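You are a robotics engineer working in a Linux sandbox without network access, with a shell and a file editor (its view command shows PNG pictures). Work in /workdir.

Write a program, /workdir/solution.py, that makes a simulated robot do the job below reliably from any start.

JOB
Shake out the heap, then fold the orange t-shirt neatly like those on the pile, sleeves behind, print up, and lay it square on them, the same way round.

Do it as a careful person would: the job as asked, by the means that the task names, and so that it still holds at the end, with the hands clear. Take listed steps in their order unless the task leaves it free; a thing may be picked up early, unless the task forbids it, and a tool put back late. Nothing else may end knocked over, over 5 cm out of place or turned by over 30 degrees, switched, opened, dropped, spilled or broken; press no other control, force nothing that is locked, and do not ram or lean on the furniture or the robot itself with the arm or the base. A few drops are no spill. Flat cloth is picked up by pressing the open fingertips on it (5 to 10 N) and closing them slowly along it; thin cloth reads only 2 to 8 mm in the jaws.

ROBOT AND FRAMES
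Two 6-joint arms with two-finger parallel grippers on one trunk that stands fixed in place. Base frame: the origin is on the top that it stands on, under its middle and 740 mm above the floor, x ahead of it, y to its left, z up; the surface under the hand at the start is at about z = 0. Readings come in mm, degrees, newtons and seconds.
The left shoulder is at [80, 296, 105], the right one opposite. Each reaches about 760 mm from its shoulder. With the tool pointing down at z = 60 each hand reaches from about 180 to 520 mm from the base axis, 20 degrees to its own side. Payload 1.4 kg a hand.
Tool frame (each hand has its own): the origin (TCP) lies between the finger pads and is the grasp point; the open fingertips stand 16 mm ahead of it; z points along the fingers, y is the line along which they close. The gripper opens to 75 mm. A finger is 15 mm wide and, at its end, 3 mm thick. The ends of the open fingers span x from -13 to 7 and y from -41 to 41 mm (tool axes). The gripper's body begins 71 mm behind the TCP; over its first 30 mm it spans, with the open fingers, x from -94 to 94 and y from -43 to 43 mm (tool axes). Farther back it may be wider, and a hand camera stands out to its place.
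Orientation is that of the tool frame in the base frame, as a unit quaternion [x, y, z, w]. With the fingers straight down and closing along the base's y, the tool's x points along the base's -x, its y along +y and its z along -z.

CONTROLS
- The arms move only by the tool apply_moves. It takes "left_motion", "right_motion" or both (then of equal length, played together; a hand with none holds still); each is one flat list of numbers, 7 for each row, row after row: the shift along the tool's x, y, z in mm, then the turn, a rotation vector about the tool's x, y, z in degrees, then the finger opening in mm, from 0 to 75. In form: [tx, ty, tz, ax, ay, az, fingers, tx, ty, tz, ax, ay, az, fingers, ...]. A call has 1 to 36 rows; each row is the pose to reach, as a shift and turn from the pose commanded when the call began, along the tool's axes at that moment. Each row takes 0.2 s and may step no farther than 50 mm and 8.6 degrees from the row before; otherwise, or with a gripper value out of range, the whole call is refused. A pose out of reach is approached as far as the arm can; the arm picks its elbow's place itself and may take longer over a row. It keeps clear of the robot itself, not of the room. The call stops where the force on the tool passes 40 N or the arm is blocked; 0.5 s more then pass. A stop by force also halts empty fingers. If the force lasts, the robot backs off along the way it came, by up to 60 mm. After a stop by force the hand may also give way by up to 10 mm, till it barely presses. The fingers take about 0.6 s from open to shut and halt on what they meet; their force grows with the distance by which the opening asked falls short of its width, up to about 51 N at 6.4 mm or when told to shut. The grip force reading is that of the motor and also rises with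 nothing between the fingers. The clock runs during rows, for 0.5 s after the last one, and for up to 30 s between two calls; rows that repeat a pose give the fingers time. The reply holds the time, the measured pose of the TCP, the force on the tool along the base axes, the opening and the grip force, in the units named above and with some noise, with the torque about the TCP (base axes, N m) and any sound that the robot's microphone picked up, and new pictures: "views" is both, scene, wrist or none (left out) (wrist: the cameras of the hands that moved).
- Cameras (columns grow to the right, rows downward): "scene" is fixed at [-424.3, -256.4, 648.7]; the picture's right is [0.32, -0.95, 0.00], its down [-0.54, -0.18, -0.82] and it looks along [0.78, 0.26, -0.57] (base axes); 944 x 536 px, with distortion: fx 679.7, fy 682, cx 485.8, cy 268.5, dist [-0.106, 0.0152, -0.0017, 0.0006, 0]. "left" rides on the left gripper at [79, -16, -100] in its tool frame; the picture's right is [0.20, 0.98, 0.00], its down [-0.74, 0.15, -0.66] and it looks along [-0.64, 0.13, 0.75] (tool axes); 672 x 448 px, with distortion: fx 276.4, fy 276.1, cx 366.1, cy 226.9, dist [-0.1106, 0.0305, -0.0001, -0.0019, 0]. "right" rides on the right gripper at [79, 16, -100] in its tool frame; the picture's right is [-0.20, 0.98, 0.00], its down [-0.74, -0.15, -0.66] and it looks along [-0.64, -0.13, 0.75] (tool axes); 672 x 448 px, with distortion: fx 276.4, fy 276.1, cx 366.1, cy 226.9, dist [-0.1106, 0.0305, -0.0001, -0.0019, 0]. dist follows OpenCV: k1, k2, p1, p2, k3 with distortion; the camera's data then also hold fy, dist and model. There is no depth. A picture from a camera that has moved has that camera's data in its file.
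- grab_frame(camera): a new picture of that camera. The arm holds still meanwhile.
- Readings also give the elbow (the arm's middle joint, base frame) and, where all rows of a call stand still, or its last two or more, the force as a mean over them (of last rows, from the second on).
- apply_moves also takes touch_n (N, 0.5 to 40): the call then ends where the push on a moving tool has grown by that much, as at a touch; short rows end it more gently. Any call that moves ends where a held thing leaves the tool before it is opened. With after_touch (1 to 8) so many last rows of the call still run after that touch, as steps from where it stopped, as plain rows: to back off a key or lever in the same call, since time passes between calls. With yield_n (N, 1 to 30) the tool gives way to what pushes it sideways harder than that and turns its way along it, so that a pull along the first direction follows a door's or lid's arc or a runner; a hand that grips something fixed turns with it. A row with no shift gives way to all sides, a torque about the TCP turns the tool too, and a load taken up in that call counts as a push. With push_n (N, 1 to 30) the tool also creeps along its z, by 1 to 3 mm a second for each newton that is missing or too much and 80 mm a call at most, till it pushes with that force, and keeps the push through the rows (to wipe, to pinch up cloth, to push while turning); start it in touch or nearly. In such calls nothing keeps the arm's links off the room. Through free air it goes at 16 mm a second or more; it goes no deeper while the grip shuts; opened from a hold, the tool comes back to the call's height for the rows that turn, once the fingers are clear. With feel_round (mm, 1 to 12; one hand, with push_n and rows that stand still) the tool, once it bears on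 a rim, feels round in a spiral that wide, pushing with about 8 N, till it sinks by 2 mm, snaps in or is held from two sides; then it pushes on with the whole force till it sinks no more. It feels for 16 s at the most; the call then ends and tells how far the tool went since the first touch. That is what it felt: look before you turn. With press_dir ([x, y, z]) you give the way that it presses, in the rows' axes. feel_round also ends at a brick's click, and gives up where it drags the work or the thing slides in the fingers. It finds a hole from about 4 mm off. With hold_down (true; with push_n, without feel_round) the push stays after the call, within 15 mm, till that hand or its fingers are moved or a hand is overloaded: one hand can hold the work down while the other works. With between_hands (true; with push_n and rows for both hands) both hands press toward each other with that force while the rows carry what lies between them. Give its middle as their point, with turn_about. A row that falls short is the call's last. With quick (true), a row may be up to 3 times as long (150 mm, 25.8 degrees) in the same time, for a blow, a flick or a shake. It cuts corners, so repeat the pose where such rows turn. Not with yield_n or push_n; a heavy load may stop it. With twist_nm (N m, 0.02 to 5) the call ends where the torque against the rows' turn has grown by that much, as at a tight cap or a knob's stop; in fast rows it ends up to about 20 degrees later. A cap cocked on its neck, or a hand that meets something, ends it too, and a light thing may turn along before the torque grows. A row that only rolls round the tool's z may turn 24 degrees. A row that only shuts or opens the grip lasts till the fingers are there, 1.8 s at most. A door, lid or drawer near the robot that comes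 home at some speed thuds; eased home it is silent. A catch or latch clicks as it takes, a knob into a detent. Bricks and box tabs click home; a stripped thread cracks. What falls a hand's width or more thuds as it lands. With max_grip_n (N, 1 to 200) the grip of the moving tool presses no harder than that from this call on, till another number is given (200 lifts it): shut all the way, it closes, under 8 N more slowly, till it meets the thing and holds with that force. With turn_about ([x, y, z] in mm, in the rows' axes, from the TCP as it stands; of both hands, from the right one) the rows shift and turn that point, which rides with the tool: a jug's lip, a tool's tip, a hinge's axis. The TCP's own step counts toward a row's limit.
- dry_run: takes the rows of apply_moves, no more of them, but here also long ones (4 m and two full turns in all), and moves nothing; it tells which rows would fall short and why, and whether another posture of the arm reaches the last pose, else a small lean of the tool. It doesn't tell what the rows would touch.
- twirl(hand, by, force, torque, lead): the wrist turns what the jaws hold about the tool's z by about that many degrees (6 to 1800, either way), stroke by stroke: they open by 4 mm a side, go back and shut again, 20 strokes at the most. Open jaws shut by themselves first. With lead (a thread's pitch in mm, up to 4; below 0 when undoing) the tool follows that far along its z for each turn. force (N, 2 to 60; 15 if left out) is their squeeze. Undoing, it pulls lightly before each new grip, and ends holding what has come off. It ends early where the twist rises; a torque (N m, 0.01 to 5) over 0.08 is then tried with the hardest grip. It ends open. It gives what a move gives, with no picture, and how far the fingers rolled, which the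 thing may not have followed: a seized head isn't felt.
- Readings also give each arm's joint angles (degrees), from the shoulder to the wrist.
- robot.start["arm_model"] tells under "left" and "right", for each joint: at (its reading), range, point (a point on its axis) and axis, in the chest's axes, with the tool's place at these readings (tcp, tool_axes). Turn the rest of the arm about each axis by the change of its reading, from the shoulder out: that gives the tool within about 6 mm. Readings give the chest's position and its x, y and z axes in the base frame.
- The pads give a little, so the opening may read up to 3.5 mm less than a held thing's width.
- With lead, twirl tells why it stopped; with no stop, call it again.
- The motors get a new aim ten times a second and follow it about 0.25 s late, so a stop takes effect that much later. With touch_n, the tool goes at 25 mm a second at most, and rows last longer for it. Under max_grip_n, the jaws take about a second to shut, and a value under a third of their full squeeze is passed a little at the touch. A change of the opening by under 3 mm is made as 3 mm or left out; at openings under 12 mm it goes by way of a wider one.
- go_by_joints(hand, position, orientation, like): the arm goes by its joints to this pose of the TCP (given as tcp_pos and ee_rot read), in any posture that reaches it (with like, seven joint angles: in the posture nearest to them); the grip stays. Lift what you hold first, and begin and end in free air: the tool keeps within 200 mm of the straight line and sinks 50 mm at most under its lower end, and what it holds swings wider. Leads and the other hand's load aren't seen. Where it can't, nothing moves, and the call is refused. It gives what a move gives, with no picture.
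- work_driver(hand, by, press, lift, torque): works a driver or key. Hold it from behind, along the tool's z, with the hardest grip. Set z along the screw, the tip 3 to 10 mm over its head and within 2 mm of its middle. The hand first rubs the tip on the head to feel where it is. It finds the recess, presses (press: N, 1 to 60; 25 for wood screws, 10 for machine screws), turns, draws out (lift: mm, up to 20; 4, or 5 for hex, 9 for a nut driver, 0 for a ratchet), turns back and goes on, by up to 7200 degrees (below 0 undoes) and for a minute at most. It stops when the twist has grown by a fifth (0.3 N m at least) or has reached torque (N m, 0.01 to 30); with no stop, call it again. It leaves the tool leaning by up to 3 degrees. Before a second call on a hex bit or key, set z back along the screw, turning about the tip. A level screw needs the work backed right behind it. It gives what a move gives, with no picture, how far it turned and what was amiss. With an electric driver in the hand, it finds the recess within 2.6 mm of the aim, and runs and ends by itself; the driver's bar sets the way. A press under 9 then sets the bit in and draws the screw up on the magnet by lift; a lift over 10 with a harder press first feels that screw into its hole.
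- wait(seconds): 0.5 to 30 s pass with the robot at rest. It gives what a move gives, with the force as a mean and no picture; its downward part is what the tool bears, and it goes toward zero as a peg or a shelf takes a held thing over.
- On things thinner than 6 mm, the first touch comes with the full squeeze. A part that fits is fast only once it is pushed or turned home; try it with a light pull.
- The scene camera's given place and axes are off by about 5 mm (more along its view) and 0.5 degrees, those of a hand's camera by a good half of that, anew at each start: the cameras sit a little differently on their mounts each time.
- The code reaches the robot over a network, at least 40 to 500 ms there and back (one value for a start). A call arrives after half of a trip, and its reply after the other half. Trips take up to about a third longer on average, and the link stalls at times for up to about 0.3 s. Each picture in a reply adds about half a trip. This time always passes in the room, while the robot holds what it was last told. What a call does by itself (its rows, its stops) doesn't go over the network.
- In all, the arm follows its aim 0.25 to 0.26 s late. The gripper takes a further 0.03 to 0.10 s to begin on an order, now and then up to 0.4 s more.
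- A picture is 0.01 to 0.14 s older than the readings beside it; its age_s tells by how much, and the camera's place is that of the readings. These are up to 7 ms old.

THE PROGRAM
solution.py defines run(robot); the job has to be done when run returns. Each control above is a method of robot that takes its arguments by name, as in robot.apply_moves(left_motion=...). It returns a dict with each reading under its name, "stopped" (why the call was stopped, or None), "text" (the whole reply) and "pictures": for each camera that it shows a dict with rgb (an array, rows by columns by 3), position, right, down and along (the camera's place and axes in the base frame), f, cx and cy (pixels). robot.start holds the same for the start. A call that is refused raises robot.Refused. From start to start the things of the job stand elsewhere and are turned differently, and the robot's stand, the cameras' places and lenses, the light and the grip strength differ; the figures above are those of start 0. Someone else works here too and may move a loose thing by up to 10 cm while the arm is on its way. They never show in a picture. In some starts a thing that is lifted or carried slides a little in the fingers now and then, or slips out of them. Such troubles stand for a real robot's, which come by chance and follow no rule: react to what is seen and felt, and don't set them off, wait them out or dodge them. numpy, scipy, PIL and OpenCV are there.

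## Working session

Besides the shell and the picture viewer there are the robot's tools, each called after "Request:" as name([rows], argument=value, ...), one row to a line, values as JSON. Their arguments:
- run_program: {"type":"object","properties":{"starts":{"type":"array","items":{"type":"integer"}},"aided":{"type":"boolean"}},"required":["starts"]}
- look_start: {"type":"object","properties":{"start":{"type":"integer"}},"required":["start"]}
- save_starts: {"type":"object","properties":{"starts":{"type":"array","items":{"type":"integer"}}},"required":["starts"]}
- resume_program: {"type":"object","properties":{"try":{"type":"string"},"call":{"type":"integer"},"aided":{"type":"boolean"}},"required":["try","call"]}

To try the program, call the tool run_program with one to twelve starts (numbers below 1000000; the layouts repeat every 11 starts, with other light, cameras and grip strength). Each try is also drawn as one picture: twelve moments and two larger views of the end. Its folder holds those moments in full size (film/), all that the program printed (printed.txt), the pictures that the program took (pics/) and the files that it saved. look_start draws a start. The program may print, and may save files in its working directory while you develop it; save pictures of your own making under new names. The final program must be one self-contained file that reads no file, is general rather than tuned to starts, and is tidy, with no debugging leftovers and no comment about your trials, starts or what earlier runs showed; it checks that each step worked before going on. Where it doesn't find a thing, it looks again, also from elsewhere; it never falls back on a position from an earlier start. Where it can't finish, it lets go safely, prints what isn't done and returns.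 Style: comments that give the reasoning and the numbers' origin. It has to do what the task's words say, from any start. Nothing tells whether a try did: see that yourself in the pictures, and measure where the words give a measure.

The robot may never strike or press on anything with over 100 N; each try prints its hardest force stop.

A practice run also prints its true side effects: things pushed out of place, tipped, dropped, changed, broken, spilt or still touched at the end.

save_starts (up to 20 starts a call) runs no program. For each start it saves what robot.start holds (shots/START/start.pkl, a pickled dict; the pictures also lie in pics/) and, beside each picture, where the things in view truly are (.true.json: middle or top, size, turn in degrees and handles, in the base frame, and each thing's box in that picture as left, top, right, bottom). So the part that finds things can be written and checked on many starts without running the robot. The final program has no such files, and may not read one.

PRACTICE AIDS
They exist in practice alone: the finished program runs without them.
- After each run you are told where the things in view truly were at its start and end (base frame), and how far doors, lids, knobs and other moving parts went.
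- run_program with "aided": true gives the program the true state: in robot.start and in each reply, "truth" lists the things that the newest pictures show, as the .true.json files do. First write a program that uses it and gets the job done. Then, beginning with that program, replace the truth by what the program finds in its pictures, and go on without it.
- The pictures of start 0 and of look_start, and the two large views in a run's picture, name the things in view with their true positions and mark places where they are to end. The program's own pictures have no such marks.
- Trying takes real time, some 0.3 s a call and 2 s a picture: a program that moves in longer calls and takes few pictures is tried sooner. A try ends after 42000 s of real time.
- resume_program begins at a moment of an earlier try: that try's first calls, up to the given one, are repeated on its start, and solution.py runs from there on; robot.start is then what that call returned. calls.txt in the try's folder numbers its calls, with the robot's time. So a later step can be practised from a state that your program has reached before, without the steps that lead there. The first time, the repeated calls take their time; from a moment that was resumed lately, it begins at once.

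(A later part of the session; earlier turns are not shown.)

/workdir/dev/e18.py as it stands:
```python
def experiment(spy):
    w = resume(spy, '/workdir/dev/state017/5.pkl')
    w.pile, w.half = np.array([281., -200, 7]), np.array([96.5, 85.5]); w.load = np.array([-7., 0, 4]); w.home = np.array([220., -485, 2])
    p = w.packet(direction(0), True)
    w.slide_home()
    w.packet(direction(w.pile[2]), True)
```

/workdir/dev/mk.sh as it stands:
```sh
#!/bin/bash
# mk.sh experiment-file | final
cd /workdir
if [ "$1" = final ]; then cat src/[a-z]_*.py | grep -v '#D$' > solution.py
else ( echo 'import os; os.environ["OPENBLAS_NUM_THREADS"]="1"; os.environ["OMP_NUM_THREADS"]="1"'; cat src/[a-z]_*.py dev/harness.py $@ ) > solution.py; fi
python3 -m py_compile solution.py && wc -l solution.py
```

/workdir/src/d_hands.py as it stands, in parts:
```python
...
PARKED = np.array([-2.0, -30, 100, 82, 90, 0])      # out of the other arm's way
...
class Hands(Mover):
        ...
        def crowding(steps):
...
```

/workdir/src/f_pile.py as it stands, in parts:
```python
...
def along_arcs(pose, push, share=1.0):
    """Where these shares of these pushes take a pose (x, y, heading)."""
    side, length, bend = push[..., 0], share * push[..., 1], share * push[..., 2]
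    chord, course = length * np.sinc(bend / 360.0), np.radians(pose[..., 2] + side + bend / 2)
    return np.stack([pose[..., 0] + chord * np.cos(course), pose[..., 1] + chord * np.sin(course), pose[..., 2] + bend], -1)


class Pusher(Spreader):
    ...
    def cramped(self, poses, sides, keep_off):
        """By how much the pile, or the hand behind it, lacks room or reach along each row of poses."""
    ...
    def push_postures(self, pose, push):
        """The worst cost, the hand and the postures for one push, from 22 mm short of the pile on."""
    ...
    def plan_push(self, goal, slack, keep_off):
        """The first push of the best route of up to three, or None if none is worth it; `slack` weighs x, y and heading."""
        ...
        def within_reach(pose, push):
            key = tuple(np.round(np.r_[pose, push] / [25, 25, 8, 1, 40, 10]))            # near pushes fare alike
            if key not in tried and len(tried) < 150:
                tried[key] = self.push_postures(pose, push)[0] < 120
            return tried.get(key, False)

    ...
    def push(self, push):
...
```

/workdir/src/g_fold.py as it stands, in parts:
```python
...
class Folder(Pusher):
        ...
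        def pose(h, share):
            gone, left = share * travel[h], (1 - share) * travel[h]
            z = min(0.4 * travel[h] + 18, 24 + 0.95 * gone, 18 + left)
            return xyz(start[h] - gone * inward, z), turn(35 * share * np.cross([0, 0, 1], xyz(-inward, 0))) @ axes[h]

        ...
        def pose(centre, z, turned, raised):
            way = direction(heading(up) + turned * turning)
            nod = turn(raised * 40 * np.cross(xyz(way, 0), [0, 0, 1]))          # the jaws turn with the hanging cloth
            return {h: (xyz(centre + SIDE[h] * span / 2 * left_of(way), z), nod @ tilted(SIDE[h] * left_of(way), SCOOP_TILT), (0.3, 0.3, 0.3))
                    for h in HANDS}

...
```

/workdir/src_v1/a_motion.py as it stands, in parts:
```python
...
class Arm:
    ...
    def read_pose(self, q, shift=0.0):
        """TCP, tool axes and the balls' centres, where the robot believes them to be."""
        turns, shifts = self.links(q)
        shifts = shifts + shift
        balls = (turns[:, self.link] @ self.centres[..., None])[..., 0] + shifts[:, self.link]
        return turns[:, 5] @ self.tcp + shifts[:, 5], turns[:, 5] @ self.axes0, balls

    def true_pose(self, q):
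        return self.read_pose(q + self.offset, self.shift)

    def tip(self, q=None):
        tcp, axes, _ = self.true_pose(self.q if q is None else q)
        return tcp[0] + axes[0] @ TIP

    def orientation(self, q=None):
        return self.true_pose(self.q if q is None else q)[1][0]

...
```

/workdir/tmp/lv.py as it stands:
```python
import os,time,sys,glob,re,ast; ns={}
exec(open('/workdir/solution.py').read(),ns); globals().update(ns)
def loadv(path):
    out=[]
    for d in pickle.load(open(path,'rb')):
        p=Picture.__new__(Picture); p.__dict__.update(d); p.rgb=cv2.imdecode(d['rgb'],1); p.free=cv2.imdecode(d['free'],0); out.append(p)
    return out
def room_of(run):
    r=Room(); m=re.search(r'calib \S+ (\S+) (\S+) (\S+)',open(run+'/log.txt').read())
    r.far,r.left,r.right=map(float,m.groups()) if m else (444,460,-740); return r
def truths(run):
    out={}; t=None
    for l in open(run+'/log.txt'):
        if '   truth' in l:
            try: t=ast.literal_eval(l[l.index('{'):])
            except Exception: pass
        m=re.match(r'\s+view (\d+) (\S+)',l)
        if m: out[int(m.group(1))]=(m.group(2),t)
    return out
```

```bash
cd /workdir; cat src/g_fold.py; cat tmp/fake.py tmp/t54.py
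```

```text
# ---------------------------------------------------------------- folding

class Strip:
    """The shirt lying crosswise, back up and collar to the given side, with its far side folded in."""

    def __init__(self, sight, side):
        self.sight, along = sight, side * sight.outline[:, 1]
        edge = np.array([sight.border(np.array([sight.centre[0], side * t]), direction(0))
                         for t in np.linspace(along.min() + 30, along.max() - 70, 12)])
        slope, offset = np.polyfit(edge[:, 1], edge[:, 0], 1)
        self.up = side * unit([slope, 1.0])
        self.inward = side * left_of(self.up)
        self.top, _, misfit = sight.yoke(self.up, YOKE[np.abs(YOKE[:, 1]) <= 63])
        self.half = (self.top - [offset, 0]) @ self.inward
        self.origin = self.top - self.half * self.inward
        self.length = (self.top - sight.border(self.top - 200 * self.up, -self.up)) @ self.up
        self.widths = np.array([self.width(down) for down in (60, 100, 140, 200, 280, self.length - 30)])
        log('strip half %.0f length %.0f misfit %.1f head %.0f out %.0f print %.0f' % (self.half, self.length, misfit, heading(self.up), -self.across(sight.outline).min(), sight.emblem()[1]), np.round(self.widths), self.origin)  #D
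        show(sight, 'strip', [self.top], [[self.at(0, 0), self.at(self.length, 0), self.at(self.length, self.widths[-1]), self.at(0, self.widths[0])]], z=sight.z)  #D
        # The limits are those that still give a packet within the stated 25 mm and 15 mm.
        if misfit > 5.5 or not 66 < self.half < 104 or not 350 < self.length < 410 or sight.emblem()[1] > 700:
            raise Trouble("the shirt does not lie smooth on its front")
        if abs(slope) > 0.25 or self.across(sight.outline).min() < -18:
            raise Trouble("the shirt's far side is not folded in straight")

    def at(self, down, across):
        """The place so far down from the collar's tips, and so far in from the far edge."""
        return self.origin - down * self.up + across * self.inward

    def across(self, point):
        return (point - self.origin) @ self.inward

    def width(self, down):
        return self.across(self.sight.border(self.at(down, 40), self.inward))


class Packet(Box):
    """The folded shirt, if it is as large as it should be, square, and has its print in the middle below the collar."""

    def __init__(self, sight, up, like):
        super().__init__(sight, up)
        self.sight, (emblem, area) = sight, sight.emblem()
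        frame = np.array([self.up, left_of(self.up)])
        outline = (sight.outline - self.centre) @ frame.T
        show_box(None, sight, self, 'packet', sight.z); log('  print', area, None if emblem is None else frame @ (emblem - self.centre), 'extent', outline.min(0), outline.max(0), 'like', like)  #D
        if self.fill < 0.87 or np.abs(self.size - like).max() > 24 or (np.abs(outline) - self.size / 2).max() > 16:
            raise Trouble("the folded shirt is not square, or not as large as those on the pile")
        # The print lies higher than the outline, which makes it seem up to 10 mm out of its place.
        if area < 2600 or np.abs(frame @ (emblem - self.centre) - [outline[:, 0].max() - PRINT_DOWN, 0]).max() > 25:
            raise Trouble("the folded shirt does not show its collar and print in the middle")


class Folder(Pusher):
    """Folds the flat shirt and lays it on the pile."""

    def fold_near_side(self, strip):
        """Takes the near sleeve's tip and the hem's corner over a line that mirrors the far edge."""
        sight, up, inward = strip.sight, strip.up, strip.inward
        # The cloth is springy and spreads by some 10 mm when it is doubled again, most at the hem.
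        width = np.clip(2 * strip.half, *(2 * self.half[1] + np.array([-12, 2])))
        lines = {self.lead: width, OTHER[self.lead]: width - 10}
        if strip.widths[-1] < width + 25:
            raise Trouble("the hem's near corner is tucked under")
        tip = sight.outline[(strip.across(sight.outline) - 1000 * ((sight.outline - strip.top) @ up < -220)).argmax()]
        side = sight.border(strip.at(strip.length - 40, width), inward)
        corner, way = sight.border(side - 13 * inward, -up) + 13 * up, sight.inward(tip)
        cost, grasps = self.best_grasps({OTHER[self.lead]: (corner, heading(inward)),
                                         self.lead: (self.within_reach(tip + 15 * way), heading(way))})
        log('cost', cost, 'sleeve tip', strip.across(tip), 'width', width)  #D
        show(sight, 'fold1', [g[0] for g in grasps.values()] + [strip.top], [[strip.at(0, 0), strip.at(strip.length, 0), strip.at(strip.length, width - 10), strip.at(0, width)]], spy=self.robot)  #D
        self.pinch(grasps, opening=30)
        start = {h: self.arms[h].tip()[:2] for h in HANDS}
        # The fold's loop and the height at which the hands let go take up 24 mm.
        travel = {h: 2 * (strip.across(start[h]) - lines[h]) - 24 for h in HANDS}
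        axes = {h: tool(self.yaw(h)) for h in HANDS}
        log('travel', travel)  #D

        def pose(h, share):
            gone, left = share * travel[h], (1 - share) * travel[h]
            z = min(0.4 * travel[h] + 18, 24 + 0.95 * gone, 18 + left)
            return xyz(start[h] - gone * inward, z), turn(35 * share * np.cross([0, 0, 1], xyz(-inward, 0))) @ axes[h]

        self.go(*[{h: pose(h, share) for h in HANDS} for share in (0.05, 0.2, 0.35, 0.5, 0.65, 0.8, 0.92, 1)], pace=0.55)
        self.release(HANDS, 28, -8 * inward, 60)

    def fold_in_half(self, strip):
        """Takes both shoulders over to the hem, which brings the print to the top."""
        if np.abs(strip.widths - 2 * self.half[1]).max() > 30:
            raise Trouble("the shirt's sides are not folded in evenly")
        # The hands hold 44 mm below the collar's tips: any lower, and the collar flops back.
        up, down, inset, opening, loft = strip.up, 44.0, 15.0, 38.0, 85.0
        far, near = self.lead, OTHER[self.lead]
        anchors = {far: strip.at(down, inset), near: strip.at(down, np.median(strip.widths[:3]) - inset)}
        middle, span = (strip.widths[-1] + strip.widths[3]) / 4, np.linalg.norm(anchors[far] - anchors[near])
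        # The collar ends just past the hem. The cloth in the jaws and the loops at both ends of the way take 52 mm.
        ends = {h: strip.at(strip.length + 52 - down, middle + out * span / 2) for h, out in ((far, -1), (near, 1))}
        found = []
        for slants in ((15, 35), (15, 15), (30, 30), (20, 45), (45, 45), (45, 20)):       # turned apart till both hands have room
            outs = {h: direction(heading(up) - SIDE[h] * slant) for h, slant in zip((near, far), slants)}
            path = [{h: (xyz(anchors[h] + gap / 2 * outs[h], 0), tilted(outs[h], 6), (1.5, 0.2, 0.4)) for h in HANDS}
                    for gap in (opening, 0)]
            for share, z, pitch, firm in ((0.04, 30, 0, 0.4), (0.25, loft, 0, 0.3), (0.5, loft, 0, 0.3),
                                          (0.78, loft, -10, 0.3), (1, 24, -15, 0.5)):
                nod = turn(pitch * np.cross([0, 0, 1], xyz(up, 0)))
                path.append({h: (xyz(anchors[h] + share * (ends[h] - anchors[h]), z), nod @ tilted(outs[h], 0), (firm, 0.2, 0.4))
                             for h in HANDS})
            found.append((*self.plan(path), outs))
            log('  half', slants, '%.0f' % found[-1][0])  #D
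            if found[-1][0] < 200:
                break
        cost, postures, outs = min(found, key=lambda f: f[0])
        show(strip.sight, 'half', list(anchors.values()) + [anchors[h] + opening * outs[h] for h in HANDS] + list(ends.values()), spy=self.robot)  #D
        if cost > 1500:
            raise Trouble("the hands can't get at the shoulders")
        q = postures[0]
        self.approach(HANDS, q, 60, opening)
        self.go({**{h: self.raised(h, 18, q[h]) for h in HANDS}, "pace": 0.6}, {**{h: self.raised(h, -2, q[h]) for h in HANDS}, "rows": 2})
        level = {h: self.arms[h].tip(self.joints(h))[2] for h in HANDS}
        log('level', level)  #D
        # The inner finger stays in its place, and the outer one sweeps all layers of the shoulder against it.
        self.shut(HANDS, lambda share, more: {h: (xyz(anchors[h] + (1 - share) * opening / 2 * outs[h], level[h] - 7 - 2 * share - more),
                                                  self.arms[h].orientation(q[h])) for h in HANDS}, opening)
        if not all(self.holds(h) for h in HANDS):
            self.release(HANDS)
            raise Missed("a hand did not get its shoulder")
        self.follow(HANDS, postures[2:], 0.55)
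        shots(self, 'down', ('scene',))  #D
        # The opening fingers brush on for 30 mm, which lays the collar flat.
        poses = {h: (self.arms[h].tip(), self.arms[h].orientation()) for h in HANDS}
        self.go(*[{**{h: (tip + xyz(-ahead * up, rise), axes) for h, (tip, axes) in poses.items()}, "grip": 24.0, "rows": 3}
                  for ahead, rise in ((0, 5), (30, 10), (35, 70))])

    def swing_round(self, packet, goal):
        """Tows the packet by the middle of its fold to the goal; it swings round behind the hand like a trailer."""
        h, up = self.lead, packet.up
        edge = packet.sight.border(packet.centre, -up)
        hitch, course, path = edge + 16 * up, heading(up), []
        # A square that is dragged by its edge pivots about a point 140 mm behind the grip.
        for step in np.tile((goal - hitch) / 6, (6, 1)):
            axle = hitch + 140 * direction(course)
            hitch = hitch + step
            course += wrap(heading(axle - hitch) - course)
            path.append({h: (xyz(hitch, 14), tilted(-direction(course), SCOOP_TILT), (0.4, 0.4, 0.6))})
        log('course', course)  #D
        self.follow([h], self.scoop({h: (edge, up)}, path, 16, 58), 0.45)
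        self.withdraw([h])

    def carry(self, packet, floor=0.0):
        """Lifts the packet by both sides just below the shoulders, and lays it on the pile with its fold first."""
        up, down, bite = packet.up, 62.0, 20.0
        ahead, hang, pile_up = packet.size[0] / 2 - down, packet.size[0] - down, direction(self.pile[2])
        edges = {h: (packet.sight.border(packet.centre + ahead * up, SIDE[h] * left_of(up)), -SIDE[h] * left_of(up)) for h in HANDS}
        span = np.linalg.norm(edges["left"][0] - edges["right"][0]) - 2 * bite
        start, end = (edges["left"][0] + edges["right"][0]) / 2, self.pile[:2] + ahead * pile_up
        turning = wrap(self.pile[2] - heading(up))

        def pose(centre, z, turned, raised):
            way = direction(heading(up) + turned * turning)
            nod = turn(raised * 40 * np.cross(xyz(way, 0), [0, 0, 1]))          # the jaws turn with the hanging cloth
            return {h: (xyz(centre + SIDE[h] * span / 2 * left_of(way), z), nod @ tilted(SIDE[h] * left_of(way), SCOOP_TILT), (0.3, 0.3, 0.3))
                    for h in HANDS}

        # Up and down, the hands follow the curve on which the cloth peels off without being dragged.
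        high, lifted, over = PILE_TOP + hang + 30, start - 0.75 * hang * up, end - (hang + 5) * pile_up
        path = [pose(start - 0.08 * hang * up, floor + 0.3 * hang, 0, 0.3), pose(start - 0.35 * hang * up, floor + 0.7 * hang, 0, 0.7),
                pose(lifted, high, 0, 1), pose((lifted + over) / 2, high, 0.5, 1), pose(over, high, 1, 1),
                pose(over + 10 * pile_up, high - 35, 1, 1), pose(end - 0.38 * hang * pile_up, PILE_TOP + 0.65 * hang, 1, 0.6),
                pose(end - 0.1 * hang * pile_up, PILE_TOP + 0.3 * hang, 1, 0.25), pose(end, PILE_TOP + 8, 1, 0)]
        postures = self.scoop(edges, path, bite, 62, floor)
        self.follow(HANDS, postures[:5] + postures[4:5] * 2, 0.5)           # with a pause for the swing
        shots(self, 'over')  #D
        self.check_hold(HANDS)
        self.follow(HANDS, postures[5:], 0.4)
        self.withdraw(HANDS)
# a kinematic stand-in for the robot, to catch programming errors and to look at planned paths
import pickle,numpy as np
from scipy.spatial.transform import Rotation as Rot
class Fake:
    class Refused(Exception): pass
    def __init__(s,ns,st=0):
        s.ns=ns; s.start=pickle.load(open(f'/workdir/shots/{st}/start.pkl','rb')); s.r=dict(s.start); s.r.pop('truth',None)
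        s.arms={h:ns['Arm'](h,s.start,ns['Room']()) for h in ns['HANDS']}; s.q={h:a.zero.copy() for h,a in s.arms.items()}
        s.cmd={h:a.commanded for h,a in s.arms.items()}; s.t=0; s.worst=(1e9,)
    def ik(s,h,p,R):
        a=s.arms[h]; q=s.q[h].copy(); probe=np.vstack([np.zeros(6),.02*np.eye(6)])
        for _ in range(30):
            t,A,_=a.read_pose(q+probe); m=np.hstack([t-p,3*s.ns['turn_between'](R,A)])
            if np.abs(m[0]).max()<.05: break
            J=(m[1:]-m[0])/.02; d=np.linalg.solve(J@J.T+.01*np.eye(6),-J@m[0]); q=np.clip(q+d*min(1,15/np.abs(d).max()),a.limits[:,0]-2,a.limits[:,1]+2)
        if np.abs(m[0]).max()>3: print('  IK miss',h,m[0].round(1),q.round())
        s.q[h]=q
    def reply(s):
        for h,a in s.arms.items():
            t,A,_=a.read_pose(s.q[h]); s.r[h+'_tcp_pos']=list(t[0]); s.r[h+'_ee_rot']=list(Rot.from_matrix(A[0]).as_quat()); s.r[h+'_joint angles']=list(np.insert(s.q[h],2,0))
        s.r['stopped']=None; s.r['text']=''; s.r['time']=s.t; return dict(s.r)
    def go_by_joints(s,**k): return s.reply()
    def grab_frame(s,camera): return s.reply()
    def wait(s,seconds): return s.reply()
    def apply_moves(s,**k):
        T={h:np.reshape(k[h+'_motion'],(-1,7)) for h in s.arms if h+'_motion' in k}; n=len(next(iter(T.values()))); base=dict(s.cmd); lim=3 if k.get('quick') else 1
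        for i in range(n):
            for h,t in T.items():
                p=base[h][0]+base[h][1]@t[i,:3]; R=base[h][1]@s.ns['turn'](t[i,3:6])
                if np.linalg.norm(p-s.cmd[h][0])>50*lim or np.linalg.norm(s.ns['turn_between'](s.cmd[h][1],R))>8.6*lim or not 0<=t[i,6]<=75: raise s.Refused('row %d %s'%(i,t[i]))
                s.cmd[h]=(p,R); s.ik(h,p,R); s.r[h+'_opening']=max(t[i,6],3)
            for h in T:
                a=s.arms[h]; a.room=s.room if hasattr(s,'room') else a.room; o=s.arms[s.ns['OTHER'][h]].balls(s.q[s.ns['OTHER'][h]])[None,:,:3]
                c=a.crowding(s.q[h][None],a.true_pose(s.q[h])[2],a.read_pose(s.q[h])[2],o)[0]
                if c.max()>6: print('  crowd',h,'row',i,'of',n,round(c.max()),'idx',c.argmax(),a.tip(s.q[h]).round())
        s.t+=.2*n+.5; return s.reply()
from lv import *
from fake import Fake
open('log.txt','w'); f=Fake(ns); spy=Spy(f); w=Worker(spy); w.room.far=445; w.room.left=462; w.room.right=-732; f.room=w.room
for k in ('show','shots','show_box'): ns[k]=lambda *a,**k: None
ns['log']=lambda *a: None
w.half=np.array([96.5,85.5])
def synth(centre,up,size,z=12,grid=TABLE):
    s=Sight.__new__(Sight); s.grid=grid; rel=grid.xy-centre; s.mask=(np.abs(rel@up)<size[0]/2)&(np.abs(rel@left_of(up))<size[1]/2); s.area=s.mask.sum()*4
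    s.depth=2*(ndimage.distance_transform_edt(s.mask)-ndimage.distance_transform_edt(~s.mask)); return s
if __name__=='__main__':
  class Done(Exception): pass
  real=w.plan
  def plan(path):
      r=real(path); raise Done(r[0])
  w.plan=plan
  def cost(pk,pile,width=176):
      s=synth(np.array(pk[:2],float),direction(pk[2]),(188,width)); p=Box(s,direction(pk[2])); p.sight=s; w.pile=np.array(pile,float)
      try: w.carry(p)
      except Done as d: return round(d.args[0])
  for y in (-160,-200,-240):
    for a in (-15,0,15):
      print('y',y,'head',a,[cost((230,105,32),(x,y,a)) for x in (255,270,285,300,315)],flush=True)
  for pk in ((230,105,20),(230,105,45),(215,110,32),(245,100,32),(260,100,32),(230,70,32),(245,70,20),(230,135,40)): print(pk,cost(pk,(288,-200,0)),cost(pk,(288,-200,0),166))
```

```bash
cd /workdir/tmp; cat lv.py; cat > t55.py <<'EOF'
from t54 import *
import time,sys
ns['log']=lambda *a: print('   ',*a)
piles=[(179,-508,-22),(134,-521,14),(114,-507,-9),(214,-496,21),(220,-482,2),(151,-509,-1),(131,-514,6),(184,-505,3),(219,-471,-5),(80,-512,14)]
def sim(start,goal,slack,keep=np.zeros((0,2))):
    w.pile=np.array(start,float); goal=np.array(goal,float); n=0
    for _ in range(6):
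        if np.linalg.norm((w.pile-goal)/slack)<=1.5: break
        t=time.time(); p=w.plan_push(goal,slack,keep)
        print('    %.1fs'%(time.time()-t))
        if p is None: break
        w.pile=along_arcs(w.pile,p); n+=1
    print('RESULT',start,'->',goal,n,'pushes, end',w.pile.round(),flush=True)
gx=float(sys.argv[1])
for p in piles:
    sim(p,(gx,-200,0),np.array([14,25,10]))
    sim((gx,-200,0),p,np.array([14,14,8]))
EOF
timeout 570 python3 t55.py 275
```

```text
import os,time,sys,glob,re,ast; ns={}
exec(open('/workdir/solution.py').read(),ns); globals().update(ns)
def loadv(path):
    out=[]
    for d in pickle.load(open(path,'rb')):
        p=Picture.__new__(Picture); p.__dict__.update(d); p.rgb=cv2.imdecode(d['rgb'],1); p.free=cv2.imdecode(d['free'],0); out.append(p)
    return out
def room_of(run):
    r=Room(); m=re.search(r'calib \S+ (\S+) (\S+) (\S+)',open(run+'/log.txt').read())
    r.far,r.left,r.right=map(float,m.groups()) if m else (444,460,-740); return r
def truths(run):
    out={}; t=None
    for l in open(run+'/log.txt'):
        if '   truth' in l:
            try: t=ast.literal_eval(l[l.index('{'):])
            except Exception: pass
        m=re.match(r'\s+view (\d+) (\S+)',l)
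        if m: out[int(m.group(1))]=(m.group(2),t)
    return out
    19.2s
RESULT (179, -508, -22) -> [ 275. -200.    0.] 0 pushes, end [ 179. -508.  -22.]
      push plan [270.   55.  -13.7] [270.  265.  -11.3] 4.3 2
    19.3s
      push plan [270.  265.  -11.3] 2.5 1
    15.5s
RESULT (275.0, -200, 0) -> [ 179. -508.  -22.] 2 pushes, end [ 181. -504.  -25.]
      push plan [  0.  160.  -11.3] [ 90. 295.   0.] 4.4 2
    12.2s
      push plan [ 90. 295.   0.] 2.3 1
    13.3s
RESULT (134, -521, 14) -> [ 275. -200.    0.] 2 pushes, end [ 278. -203.    3.]
      push plan [270.  100.  -24.9] [270.  220.   22.7] [180.   70.   17.4] 6.9 12
    17.7s
      push plan [270.  220.   22.7] [180.   70.   17.4] 4.5 2
    9.5s
      push plan [180.   70.   17.4] 2.1 1
    11.5s
RESULT (275.0, -200, 0) -> [ 134. -521.   14.] 3 pushes, end [ 133. -517.   15.]
      push plan [  0.  205.   22.7] [ 90.  295.  -11.3] 4.9 4
    9.3s
      push plan [ 90.  295.  -11.3] 2.4 1
    11.3s
RESULT (114, -507, -9) -> [ 275. -200.    0.] 2 pushes, end [ 277. -207.    2.]
      push plan [270.  340.  -22.7] [180.  100.   16.6] 4.9 2
    16.3s
      push plan [180.  100.   16.6] 2.2 1
    4.9s
RESULT (275.0, -200, 0) -> [ 114. -507.   -9.] 2 pushes, end [ 112. -506.   -6.]
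      push plan [  0.  100.   -8.3] [ 90.  265.  -11.3] 4.2 2
    11.7s
      push plan [ 90.  265.  -11.3] 2.3 1
    10.2s
RESULT (214, -496, 21) -> [ 275. -200.    0.] 2 pushes, end [ 277. -204.    1.]
      push plan [270.  340.  -22.7] [180.  100.   16.6] [  0.  100.   24.9] 7.2 3
    13.7s
      push plan [180.  100.   16.6] [  0.  100.   24.9] 4.5 2
    5.5s
      push plan [  0.  100.   24.9] 2.4 1
    7.1s
RESULT (275.0, -200, 0) -> [ 214. -496.   21.] 3 pushes, end [ 211. -495.   19.]
      push plan [ 0. 70.  0.] [ 90. 280.   0.] 4.1 2
    11.4s
      push plan [ 90. 280.   0.] 2.3 1
    12.1s
RESULT (220, -482, 2) -> [ 275. -200.    0.] 2 pushes, end [ 280. -200.    2.]
      push plan [270.  130.  -21.6] [270.  160.   22.7] 4.6 2
    17.0s
      push plan [270.  160.   22.7] 2.4 1
    11.6s
RESULT (275.0, -200, 0) -> [ 220. -482.    2.] 2 pushes, end [ 222. -483.    1.]
      push plan [  0.  145.   11.3] [ 90.  295.  -11.3] 4.4 6
    11.0s
      push plan [ 90.  295.  -11.3] 2.4 1
    12.0s
RESULT (151, -509, -1) -> [ 275. -200.    0.] 2 pushes, end [ 271. -204.   -1.]
      push plan [270.  340.  -22.7] [180.   70.   17.4] 5.6 2
    16.4s
      push plan [180.   70.   17.4] 2.9 1
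    5.8s
RESULT (275.0, -200, 0) -> [ 151. -509.   -1.] 2 pushes, end [ 141. -514.   -5.]
      push plan [  0. 145.   0.] [ 90.  295.  -11.3] 4.5 2
    12.2s
      push plan [ 90.  295.  -11.3] 2.6 1
    12.6s
RESULT (131, -514, 6) -> [ 275. -200.    0.] 2 pushes, end [ 273. -204.   -5.]
      push plan [270.  340.  -22.7] [180.   85.   21.2] 5.8 2
    16.5s
      push plan [180.   85.   21.2] 3.1 1
    5.6s
RESULT (275.0, -200, 0) -> [ 131. -514.    6.] 2 pushes, end [ 126. -514.   -1.]
      push plan [  0.  130.   10.8] [ 90.  280.  -11.3] 4.4 10
    13.9s
      push plan [ 90.  280.  -11.3] 2.5 1
    9.7s
RESULT (184, -505, 3) -> [ 275. -200.    0.] 2 pushes, end [ 273. -209.    2.]
      push plan [270.  340.  -22.7] [180.  115.   19.1] [ 0.  85.   7.1] 6.7 16
    16.3s
      push plan [180.  115.   19.1] [ 0.  85.   7.1] 4.0 2
    5.6s
      push plan [ 0.  85.   7.1] 1.8 1
    6.5s
RESULT (275.0, -200, 0) -> [ 184. -505.    3.] 3 pushes, end [ 182. -505.    3.]
      push plan [ 90.  220.  -11.3] [90.  55.  13.7] 4.3 9
    12.7s
      push plan [90.  55.  13.7] 2.1 1
    12.9s
RESULT (219, -471, -5) -> [ 275. -200.    0.] 2 pushes, end [ 269. -201.   -3.]
      push plan [270.   70.  -17.4] [270.  205.   11.3] 4.2 2
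    14.0s
      push plan [270.  205.   11.3] 2.2 1
    10.9s
RESULT (275.0, -200, 0) -> [ 219. -471.   -5.] 2 pushes, end [ 223. -469.   -6.]
      push plan [  0. 235.   0.] [ 90.  250.  -11.3] 4.5 2
    10.6s
      push plan [ 90.  250.  -11.3] 2.4 1
    10.5s
RESULT (80, -512, 14) -> [ 275. -200.    0.] 2 pushes, end [ 272. -208.    3.]
      push plan [270.  340.  -22.7] [180.  130.   32.4] 5.8 2
    11.3s
      push plan [180.  130.   32.4] 3.1 1
    3.4s
RESULT (275.0, -200, 0) -> [  80. -512.   14.] 2 pushes, end [  81. -517.   10.]
```

```bash
cd /workdir/tmp; cat > t56.py <<'EOF'
from t54 import *
import time,sys
ns['log']=lambda *a: print('   ',*a)
real=w.push_postures
def pp(pose,push):
    r=real(pose,push); print(pose.round(),push.round(),round(min(r[0],9999)),r[1]); return r
w.push_postures=pp
w.pile=np.array([179.,-508,-22])
print(w.plan_push(np.array([275.,-200,0]),np.array([14,25,10]),np.zeros((0,2))))
for side in (0,90,180,270): print(side,w.cramped(w.pile[None,None],np.array([side*1.0]),np.zeros((0,2))))
EOF
timeout 570 python3 t56.py | head -70
```

```text
[ 179. -508.  -22.] [ 90. 325.  11.] 194 right
[ 179. -508.  -22.] [ 90. 190.   0.] 194 right
[ 179. -508.  -22.] [ 90. 355.  11.] 194 right
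[ 179. -508.  -22.] [ 90. 175.   0.] 194 right
[ 179. -508.  -22.] [ 90. 310.  23.] 194 right
[ 179. -508.  -22.] [ 0. 25. -2.] 2277 right
[ 179. -508.  -22.] [ 90. 220.   0.] 194 right
[ 179. -508.  -22.] [ 90. 385.  11.] 194 right
[ 179. -508.  -22.] [90. 55. -5.] 194 right
[ 179. -508.  -22.] [90. 25. -6.] 194 right
[ 179. -508.  -22.] [ 90. 295.  11.] 194 right
[ 179. -508.  -22.] [90. 70. -6.] 194 right
[ 179. -508.  -22.] [ 90. 295.  23.] 194 right
[ 179. -508.  -22.] [ 90. 130.   0.] 194 right
[ 179. -508.  -22.] [90. 70.  0.] 194 right
[ 179. -508.  -22.] [ 90. 115. -10.] 194 right
[ 179. -508.  -22.] [ 0. 25.  6.] 2277 right
[ 179. -508.  -22.] [ 90. 250.  11.] 194 right
[ 179. -508.  -22.] [ 90. 325.  34.] 194 right
[ 179. -508.  -22.] [ 0. 25. -6.] 2277 right
[ 179. -508.  -22.] [90. 25.  6.] 194 right
[ 179. -508.  -22.] [ 90. 100.   8.] 194 right
[ 179. -508.  -22.] [ 90. 205.  11.] 194 right
[ 179. -508.  -22.] [ 90. 295.   0.] 194 right
[ 179. -508.  -22.] [ 90. 115.  10.] 194 right
[ 179. -508.  -22.] [ 90. 310.   0.] 194 right
[ 179. -508.  -22.] [ 90. 250.  23.] 194 right
[ 179. -508.  -22.] [ 90. 355.  23.] 194 right
[ 179. -508.  -22.] [ 90. 160.  11.] 194 right
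[ 179. -508.  -22.] [ 90. 145. -11.] 194 right
[ 179. -508.  -22.] [ 90. 355.  34.] 194 right
[ 179. -508.  -22.] [ 90. 115. -19.] 194 right
[ 179. -508.  -22.] [ 90. 385.  23.] 194 right
[ 179. -508.  -22.] [270.  40. -10.] 0 right
[ 161. -544.  -32.] [180.  25.  -6.] 40 right
[ 140. -529.  -38.] [ 90. 370.  34.] 258 right
[ 179. -508.  -22.] [ 90. 100. -17.] 194 right
[ 179. -508.  -22.] [ 90. 385.  34.] 194 right
[ 179. -508.  -22.] [ 90. 220. -11.] 194 right
[ 179. -508.  -22.] [ 90. 190. -11.] 194 right
[ 179. -508.  -22.] [ 90. 355.   0.] 194 right
[ 179. -508.  -22.] [ 90. 265. -11.] 194 right
[ 179. -508.  -22.] [ 90. 220. -23.] 194 right
[ 179. -508.  -22.] [ 90. 205. -23.] 194 right
[ 179. -508.  -22.] [ 90. 175. -23.] 194 right
[ 179. -508.  -22.] [ 90. 205. -34.] 194 right
[ 179. -508.  -22.] [ 90. 175. -34.] 194 right
[ 179. -508.  -22.] [ 90. 115.  19.] 194 right
[ 179. -508.  -22.] [ 90. 100.  17.] 194 right
[ 179. -508.  -22.] [ 90. 130. -32.] 194 right
[ 179. -508.  -22.] [  0. 100.  25.] 2277 right
[ 179. -508.  -22.] [  0. 115.  29.] 2277 right
[ 179. -508.  -22.] [ 0. 85. 14.] 2277 right
[ 179. -508.  -22.] [  0. 145.  34.] 2277 right
[ 179. -508.  -22.] [  0. 115.  19.] 2277 right
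[ 179. -508.  -22.] [ 0. 70.  0.] 2277 right
[ 179. -508.  -22.] [  0. 115.  10.] 2277 right
[ 179. -508.  -22.] [  0. 145.  23.] 2277 right
[ 179. -508.  -22.] [ 0. 70. -6.] 2277 right
None
0 [-5.7]
90 [-9.5]
180 [-11.2]
270 [-11.2]
```

```bash
cd /workdir/tmp; cat > t56.py <<'EOF'
from t54 import *
import time,sys
ns['log']=lambda *a: print('   ',*a)
for pose,push in (([179.,-508,-22],[90,190,0]),([179.,-508,-22],[0,100,0]),([179.,-508,-10],[90,190,0]),([179.,-508,0],[90,190,0])):
    c,h,path=w.push_postures(np.array(pose),np.array(push,float)); print(pose,push,c)
    a=w.arms[h]
    for q in path:
        cr=a.crowding(q[h][None],a.true_pose(q[h])[2],a.read_pose(q[h])[2],w.arms['left'].read_pose(PARKED)[2])[0]
        print('  ',q[h].round(),a.tip(q[h]).round(),a.orientation(q[h])[:,2].round(2),[(i,round(v,1)) for i,v in enumerate(cr) if v>.1])
print(a.limits, len(a.radii))
EOF
timeout 570 python3 t56.py | head -70
```

```text
[179.0, -508, -22] [90, 190, 0] 193.94139289138715
   [-77.  12. 114.  44.  97.  35.] [ 136. -614.   10.] [-0.1 -0.2 -1. ] [(49, np.float64(0.5))]
   [-76.  13. 112.  49.  93.  36.] [ 144. -594.   10.] [-0.  -0.1 -1. ] [(49, np.float64(0.2))]
   [-76.  17. 110.  60.  85.  35.] [ 162. -550.   10.] [ 0.1  0.1 -1. ] []
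   [-76.  23. 109.  68.  76.  33.] [ 180. -506.   10.] [ 0.2  0.4 -0.9] []
   [-70.  16. 119.  64.  74.  39.] [ 198. -462.   10.] [ 0.2  0.4 -0.9] []
   [-63.   9. 128.  60.  71.  46.] [ 216. -418.   10.] [ 0.2  0.4 -0.9] []
[179.0, -508, -22] [0, 100, 0] 2277.4019870898856
   [-88. -13. 137.  66. 102. 116.] [  65. -470.   15.] [-0.2  0.2 -1. ] [(89, np.float64(0.1)), (115, np.float64(9.9))]
   [-87. -17. 140.  62.  97. 116.] [  85. -473.   12.] [-0.1  0.1 -1. ] [(89, np.float64(0.3)), (115, np.float64(5.0))]
   [-85. -20. 145.  53.  85. 116.] [ 129. -488.   10.] [ 0.1 -0.  -1. ] [(89, np.float64(0.3)), (109, np.float64(0.4))]
   [-84. -17. 148.  40.  71. 117.] [ 175. -507.   11.] [ 0.3 -0.1 -0.9] [(89, np.float64(1.1)), (109, np.float64(0.9))]
[179.0, -508, -10] [90, 190, 0] 239.44382740506532
   [-72.  13. 112.  42.  96.  27.] [ 159. -620.   10.] [-0.  -0.2 -1. ] [(49, np.float64(0.5))]
   [-72.  14. 111.  48.  94.  27.] [ 163. -599.   10.] [-0.  -0.1 -1. ] [(49, np.float64(0.3))]
   [-72.  19. 108.  60.  87.  28.] [ 171. -552.   10.] [ 0.   0.1 -1. ] []
   [-73.  26. 105.  72.  79.  25.] [ 179. -506.   10.] [ 0.1  0.4 -0.9] []
   [-68.  18. 116.  67.  77.  29.] [ 188. -459.   10.] [ 0.1  0.4 -0.9] []
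   [-63.  10. 127.  63.  75.  35.] [ 196. -412.   10.] [ 0.1  0.4 -0.9] []
[179.0, -508, 0] [90, 190, 0] 243.4295483568566
   [-69.  15. 111.  41.  95.  20.] [ 179. -622.   10.] [-0.  -0.2 -1. ] [(49, np.float64(0.5))]
   [-69.  16. 109.  48.  93.  21.] [ 179. -600.   10.] [-0.  -0.1 -1. ] [(49, np.float64(0.3))]
   [-69.  20. 105.  61.  88.  21.] [ 179. -553.   10.] [ 0.   0.1 -1. ] []
   [-70.  28. 102.  73.  82.  19.] [ 179. -505.   10.] [ 0.   0.4 -0.9] []
   [-66.  20. 115.  69.  80.  22.] [ 179. -458.   10.] [ 0.   0.4 -0.9] []
   [-62.  11. 126.  66.  79.  26.] [ 179. -411.   10.] [ 0.   0.4 -0.9] []
[[-146.  171.]
 [ -86.  116.]
 [  25.  173.]
 [ -86.   86.]
 [   4.  176.]
 [-116.  116.]] 20
```

```bash
cd /workdir; sed -i 's/tried\[key\] = self.push_postures(pose, push)\[0\] < 120/tried[key] = self.push_postures(pose, push)[0] < 300/' src/f_pile.py; dev/mk.sh dev/e18.py; cd tmp; cat > t57.py <<'EOF'
from t54 import *
import time,sys
plans=[]
ns['log']=lambda *a: plans.append(' '.join(map(str,a[1:])))
def sim(start,goal,slack,keep=np.zeros((0,2))):
    w.pile=np.array(start,float); goal=np.array(goal,float); plans.clear()
    p=w.plan_push(goal,slack,keep)
    print(np.round(start),'->',goal.round(),plans,flush=True)
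rng=np.random.default_rng(0)
for k in range(24):
    p=np.array([rng.uniform(70,235),rng.uniform(-535,-465),rng.uniform(-26,26)])
    if w.cramped(p[None,None],np.array([270.]),np.zeros((0,2)))[0]>10: print('skip',p.round()); continue
    sim(p,(275,-200,0),np.array([14,25,10]))
    sim((275,-200,0),p,np.array([14,14,8]))
EOF
nohup python3 t57.py > t57.out 2>&1 &
```

```text
1847 solution.py
```

Request:
resume_program(try="025_start5", call=165, aided=true)

```text
start 5: the program ran to its end; ended at 459 s after 42 calls; force stops 0; side effects: rag pile was pushed out of place; picture: runs/027_start5/film.png
truly, at the start (base frame, mm): small orange t-shirt middle [169.0, -89.0, 22.0], its own corners (two of the hem, then the upper outer ends) [[147.0, -4.0, 2.0], [89.0, -75.0, 10.0], [89.0, -159.0, 15.0], [268.0, -50.0, 1.0]], the middle of its top edge [128.0, -191.0, 7.0], 24% lying open; folded blue t-shirt middle [220.0, -482.0, 30.0], turned -88.0 degrees; folded grey t-shirt middle [227.0, -488.0, 10.0], turned -90.0 degrees
truly, at the end (base frame, mm): small orange t-shirt middle [201.0, -481.0, 49.0], its own corners (two of the hem, then the upper outer ends) [[292.0, -456.0, 49.0], [269.0, -510.0, 35.0], [221.0, -461.0, 54.0], [165.0, -437.0, 61.0]], the middle of its top edge [303.0, -475.0, 42.0], 28% lying open; folded blue t-shirt middle [219.0, -476.0, 24.0], turned -97.0 degrees; folded grey t-shirt middle [235.0, -346.0, 10.0], turned -86.0 degrees
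```

```bash
cd /workdir/runs/027_start5; ls; cat log.txt | cut -c1-220; cat /workdir/tmp/t57.out
```

```text
calls.txt
film
film.png
h01_push_s.jpg
h02_push_s.jpg
log.txt
pics
printed.txt
solution.py
v01.pkl
v01_packet.jpg
v02.pkl
v02_pile.jpg
v03.pkl
v03_pile.jpg
v04.pkl
v04_packet.jpg
#1 go_by 0 rows t=331.0 wall=2623 
#2 go_by 0 rows t=331.9 wall=2625 
#3 apply 2 rows t=333.2 wall=2627  | l [232. 305. 242.] F[ 1. -0.  0.] o74.8 g0 | r [ 248. -230.  241.] F[ 1.  0. -0.] o75.0 g0
#4 wait 0 rows t=334.5 wall=2629 
#5   truth {'top_z': 86.0, 'own_corners': [[344.0, -153.0, 51.0], [335.0, -213.0, 46.0], [277.0, -174.0, 58.0], [217.0, -162.0, 61.0]], 'lies_open': 0.28, 'neck': [360.0, -170.0, 49.0]}
#6 apply 2 rows t=336.2 wall=2634  | l [232. 305. 242.] F[0. 0. 0.] o74.8 g0 | r [ 219. -223.  253.] F[ 0. -1.  1.] o75.0 g0
#7 wait 0 rows t=337.5 wall=2636 
#8   truth {'top_z': 86.0, 'own_corners': [[344.0, -153.0, 51.0], [335.0, -213.0, 46.0], [277.0, -174.0, 58.0], [217.0, -162.0, 61.0]], 'lies_open': 0.28, 'neck': [360.0, -170.0, 49.0]}
packet [ 272.2 -200.5] 10 [176.5 188.6] 0.93 [('orange', [262.0, -198.0], 0), ('blue', [277.0, -198.0], 7.0), ('grey', [281.0, -200.0], 5.0)]
  view 1 packet call 8 area 31112 unseen 10
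  print 3224.0 [-21.7  -3.3] extent [-91.6 -97.2] [94.9 95.5] like [193. 177.]
  push plan [270.  130.  -32.4] [270.  160.   22.7] 5.5 2
  expect [ 260.5 -326.6  -25.4]
#9 apply 27 rows t=362.9 wall=2707  | l [232. 305. 241.] F[0. 1. 1.] o74.8 g0 | r [263. -75. 146.] F[-2. -3. -2.] o75.0 g0
#10 apply 7 rows t=365.2 wall=2713  | r [264. -73.  20.] F[1. 1. 7.] o75.0 g0
level 5.368819182475875
#11 apply 18 rows t=369.7 wall=2775  | r [ 301. -237.   38.] F[1. 3. 4.] o75.0 g0
#12   truth {'top_z': 86.0, 'own_corners': [[342.0, -326.0, 52.0], [300.0, -370.0, 46.0], [275.0, -306.0, 58.0], [231.0, -261.0, 61.0]], 'lies_open': 0.28, 'neck': [345.0, -349.0, 49.0]}
#13 apply 6 rows t=372.1 wall=2804  | r [ 310. -223.  143.] F[-1. -1. -1.] o75.0 g0
#14 apply 27 rows t=378.5 wall=2820  | l [232. 305. 241.] F[0. 0. 0.] o74.8 g0 | r [ 223. -326.  221.] F[ 0.  1. -1.] o75.0 g0
#15 wait 0 rows t=379.8 wall=2822 
#16   truth {'top_z': 86.0, 'own_corners': [[342.0, -325.0, 52.0], [300.0, -370.0, 46.0], [275.0, -305.0, 58.0], [231.0, -261.0, 61.0]], 'lies_open': 0.28, 'neck': [345.0, -348.0, 49.0]}
#17 apply 1 rows t=381.3 wall=2828  | l [232. 305. 241.] F[-0. -1.  1.] o74.8 g0 | r [ 210. -315.  224.] F[-1. -1.  0.] o75.0 g0
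#18 wait 0 rows t=382.5 wall=2831 
#19   truth {'top_z': 86.0, 'own_corners': [[342.0, -325.0, 52.0], [300.0, -370.0, 46.0], [275.0, -305.0, 58.0], [231.0, -261.0, 61.0]], 'lies_open': 0.28, 'neck': [345.0, -348.0, 49.0]}
pile [ 254.3 -325.2] -23 [177.8 187.4] 0.93 [('orange', [248.0, -316.0], 0), ('blue', [264.0, -325.0], -27.0), ('grey', [280.0, -263.0], -12.0)]
  view 2 pile call 19 area 31120 unseen 18
  push plan [270.  160.   22.7] 3.3 1
  expect [ 217.4 -478.    -4.7]
#20 apply 27 rows t=396.5 wall=2864  | l [232. 305. 241.] F[ 0.  0. -0.] o74.8 g0 | r [ 315. -216.  146.] F[-0.  0. -1.] o75.0 g0
#21 apply 7 rows t=398.7 wall=2880  | r [ 314. -220.   37.] F[ 2.  1. 18.] o75.0 g0
level 8
#22 apply 20 rows t=403.6 wall=2950  | r [ 229. -382.   41.] F[1. 2. 2.] o75.0 g0
#23   truth {'top_z': 90.0, 'own_corners': [[291.0, -457.0, 52.0], [269.0, -511.0, 36.0], [221.0, -462.0, 55.0], [165.0, -438.0, 61.0]], 'lies_open': 0.28, 'neck': [303.0, -476.0, 44.0]}
#24 apply 6 rows t=406.0 wall=2984  | r [ 227. -360.  145.] F[-1. -1. -1.] o75.0 g0
#25 apply 36 rows t=414.2 wall=3003  | l [232. 305. 241.] F[0. 0. 0.] o74.8 g0 | r [ 181. -444.  244.] F[-0. -0. -1.] o75.0 g0
#26 wait 0 rows t=415.5 wall=3006 
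#27   truth {'top_z': 89.0, 'own_corners': [[292.0, -456.0, 49.0], [269.0, -510.0, 35.0], [221.0, -461.0, 54.0], [165.0, -437.0, 61.0]], 'lies_open': 0.28, 'neck': [303.0, -475.0, 42.0]}
#28 apply 35 rows t=424.0 wall=3030  | l [232. 305. 241.] F[0. 0. 0.] o74.8 g0 | r [ 175. -438.  239.] F[ 0. -0. -1.] o75.0 g0
#29 wait 0 rows t=425.3 wall=3033 
#30   truth {'top_z': 89.0, 'own_corners': [[292.0, -456.0, 49.0], [269.0, -510.0, 35.0], [221.0, -461.0, 54.0], [165.0, -437.0, 61.0]], 'lies_open': 0.28, 'neck': [303.0, -475.0, 42.0]}
#31 apply 36 rows t=434.0 wall=3058  | l [232. 305. 241.] F[ 1. -0. -0.] o74.8 g0 | r [ 164. -427.  246.] F[-0. -1.  1.] o75.0 g0
#32 wait 0 rows t=435.3 wall=3061 
#33   truth {'top_z': 89.0, 'own_corners': [[292.0, -456.0, 49.0], [269.0, -510.0, 35.0], [221.0, -461.0, 54.0], [165.0, -437.0, 61.0]], 'lies_open': 0.28, 'neck': [303.0, -475.0, 42.0]}
pile [ 208.9 -474.7] 0 [175.  191.3] 0.87 [('orange', [201.0, -481.0], 0), ('blue', [219.0, -476.0], -7.0), ('grey', [235.0, -346.0], 4.0)]
  view 3 pile call 33 area 29032 unseen 86
SLID [ 215.9 -474.7   -3.7] goal [ 220. -485.    2.]
#34 apply 1 rows t=437.1 wall=3067  | l [232. 305. 241.] F[-1.  0.  1.] o74.8 g0 | r [ 180. -441.  244.] F[-1.  1. -1.] o75.0 g0
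#35 wait 0 rows t=438.3 wall=3070 
#36   truth {'top_z': 89.0, 'own_corners': [[292.0, -456.0, 49.0], [269.0, -510.0, 35.0], [221.0, -461.0, 54.0], [165.0, -437.0, 61.0]], 'lies_open': 0.28, 'neck': [303.0, -475.0, 42.0]}
#37 apply 35 rows t=446.8 wall=3094  | l [232. 305. 241.] F[-1. -0.  1.] o74.8 g0 | r [ 175. -437.  240.] F[-1. -2. -2.] o75.0 g0
#38 wait 0 rows t=448.1 wall=3097 
#39   truth {'top_z': 89.0, 'own_corners': [[292.0, -456.0, 49.0], [269.0, -510.0, 35.0], [221.0, -461.0, 54.0], [165.0, -437.0, 61.0]], 'lies_open': 0.28, 'neck': [303.0, -475.0, 42.0]}
#40 apply 36 rows t=456.7 wall=3120  | l [232. 305. 241.] F[1. 0. 0.] o74.8 g0 | r [ 163. -426.  247.] F[2. 0. 0.] o75.0 g0
#41 wait 0 rows t=458.0 wall=3123 
#42   truth {'top_z': 89.0, 'own_corners': [[292.0, -456.0, 49.0], [269.0, -510.0, 35.0], [221.0, -461.0, 54.0], [165.0, -437.0, 61.0]], 'lies_open': 0.28, 'neck': [303.0, -475.0, 42.0]}
packet [ 208.2 -482.6] -2 [173.5 173.6] 0.92 [('orange', [201.0, -481.0], 0), ('blue', [219.0, -476.0], -7.0), ('grey', [235.0, -346.0], 4.0)]
  view 4 packet call 42 area 27760 unseen 4
  print 2768.0 [-21.9  -8.4] extent [-86.2 -89.1] [93.2 88.8] like [193. 177.]
FINISHED
[ 175. -516.  -24.] -> [ 275. -200.    0.] ['[ 90.  325.   11.3] 4.0 1']
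[ 275 -200    0] -> [ 175. -516.  -24.] ['[270.   55.  -13.7] [270.  280.  -11.3] 4.2 2']
skip [  73. -478.   21.]
skip [ 170. -484.    2.]
[ 224. -478.  -26.] -> [ 275. -200.    0.] ['[ 90. 295.  34.] 4.1 1']
[ 275 -200    0] -> [ 224. -478.  -26.] ['[270.  280.  -22.7] 3.0 1']
[ 211. -533.   12.] -> [ 275. -200.    0.] ['[  0. 100.   0.] [ 90.  310.  -11.3] 4.2 2']
[ 275 -200    0] -> [ 211. -533.   12.] ['[270.  220.  -22.7] [270.  115.   28.6] 5.8 2']
skip [  99. -475.    2.]
[ 119. -505.  -25.] -> [ 275. -200.    0.] []
[ 275 -200    0] -> [ 119. -505.  -25.] ['[270.  355.  -22.7] [180.  85.   0.] 5.2 2']
skip [  91. -488.    8.]
skip [ 172. -508.   26.]
[ 232. -487.    8.] -> [ 275. -200.    0.] ['[ 0.  55.  -4.6] [ 90. 280.   0.] 4.1 2']
[ 275 -200    0] -> [ 232. -487.    8.] ['[270.  115.  -19.1] [270.  175.   22.7] 4.8 2']
[ 184. -508.  -19.] -> [ 275. -200.    0.] ['[ 90. 220.   0.] [ 90.  100.   16.6] 4.1 2']
[ 275 -200    0] -> [ 184. -508.  -19.] ['[270.  115.  -19.1] [270. 205.   0.] 4.3 2']
[ 189. -498.  -10.] -> [ 275. -200.    0.] ['[ 90.  250.  -11.3] [90.  70.  17.4] 4.6 6']
[ 275 -200    0] -> [ 189. -498.  -10.] ['[ 90.   55.  -13.7] [270. 370.   0.] 4.8 2']
skip [ 150. -473.   23.]
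skip [ 129. -495.   -9.]
[ 168. -511.   -6.] -> [ 275. -200.    0.] ['[  0.  130.   10.8] [ 90. 310.   0.] 4.6 4']
[ 275 -200    0] -> [ 168. -511.   -6.] ['[270.  340.  -22.7] [180.  40.  10.] 5.6 2']
[ 217. -519.    6.] -> [ 275. -200.    0.] ['[  0.  40. -10.] [ 90. 325.   0.] 4.2 2']
[ 275 -200    0] -> [ 217. -519.    6.] ['[270.  205.  -22.7] [270.  115.   28.6] 5.2 2']
skip [  84. -477.   15.]
skip [ 109. -474.  -23.]
skip [ 125. -524.   -3.]
[ 201. -519.  -23.] -> [ 275. -200.    0.] ['[ 90.  325.   22.7] 2.9 1']
[ 275 -200    0] -> [ 201. -519.  -23.] ['[270.  325.  -22.7] 3.2 1']
[ 137. -521.  -21.] -> [ 275. -200.    0.] ['[180.  40.  10.] [  0.  205.   22.7] [ 90.  310.  -11.3] 6.6 3']
[ 275 -200    0] -> [ 137. -521.  -21.] ['[270.  355.  -22.7] [180.  70.   0.] 4.6 2']
skip [ 166. -514.    9.]
skip [ 103. -469.   -7.]
skip [  87. -491.   22.]
```

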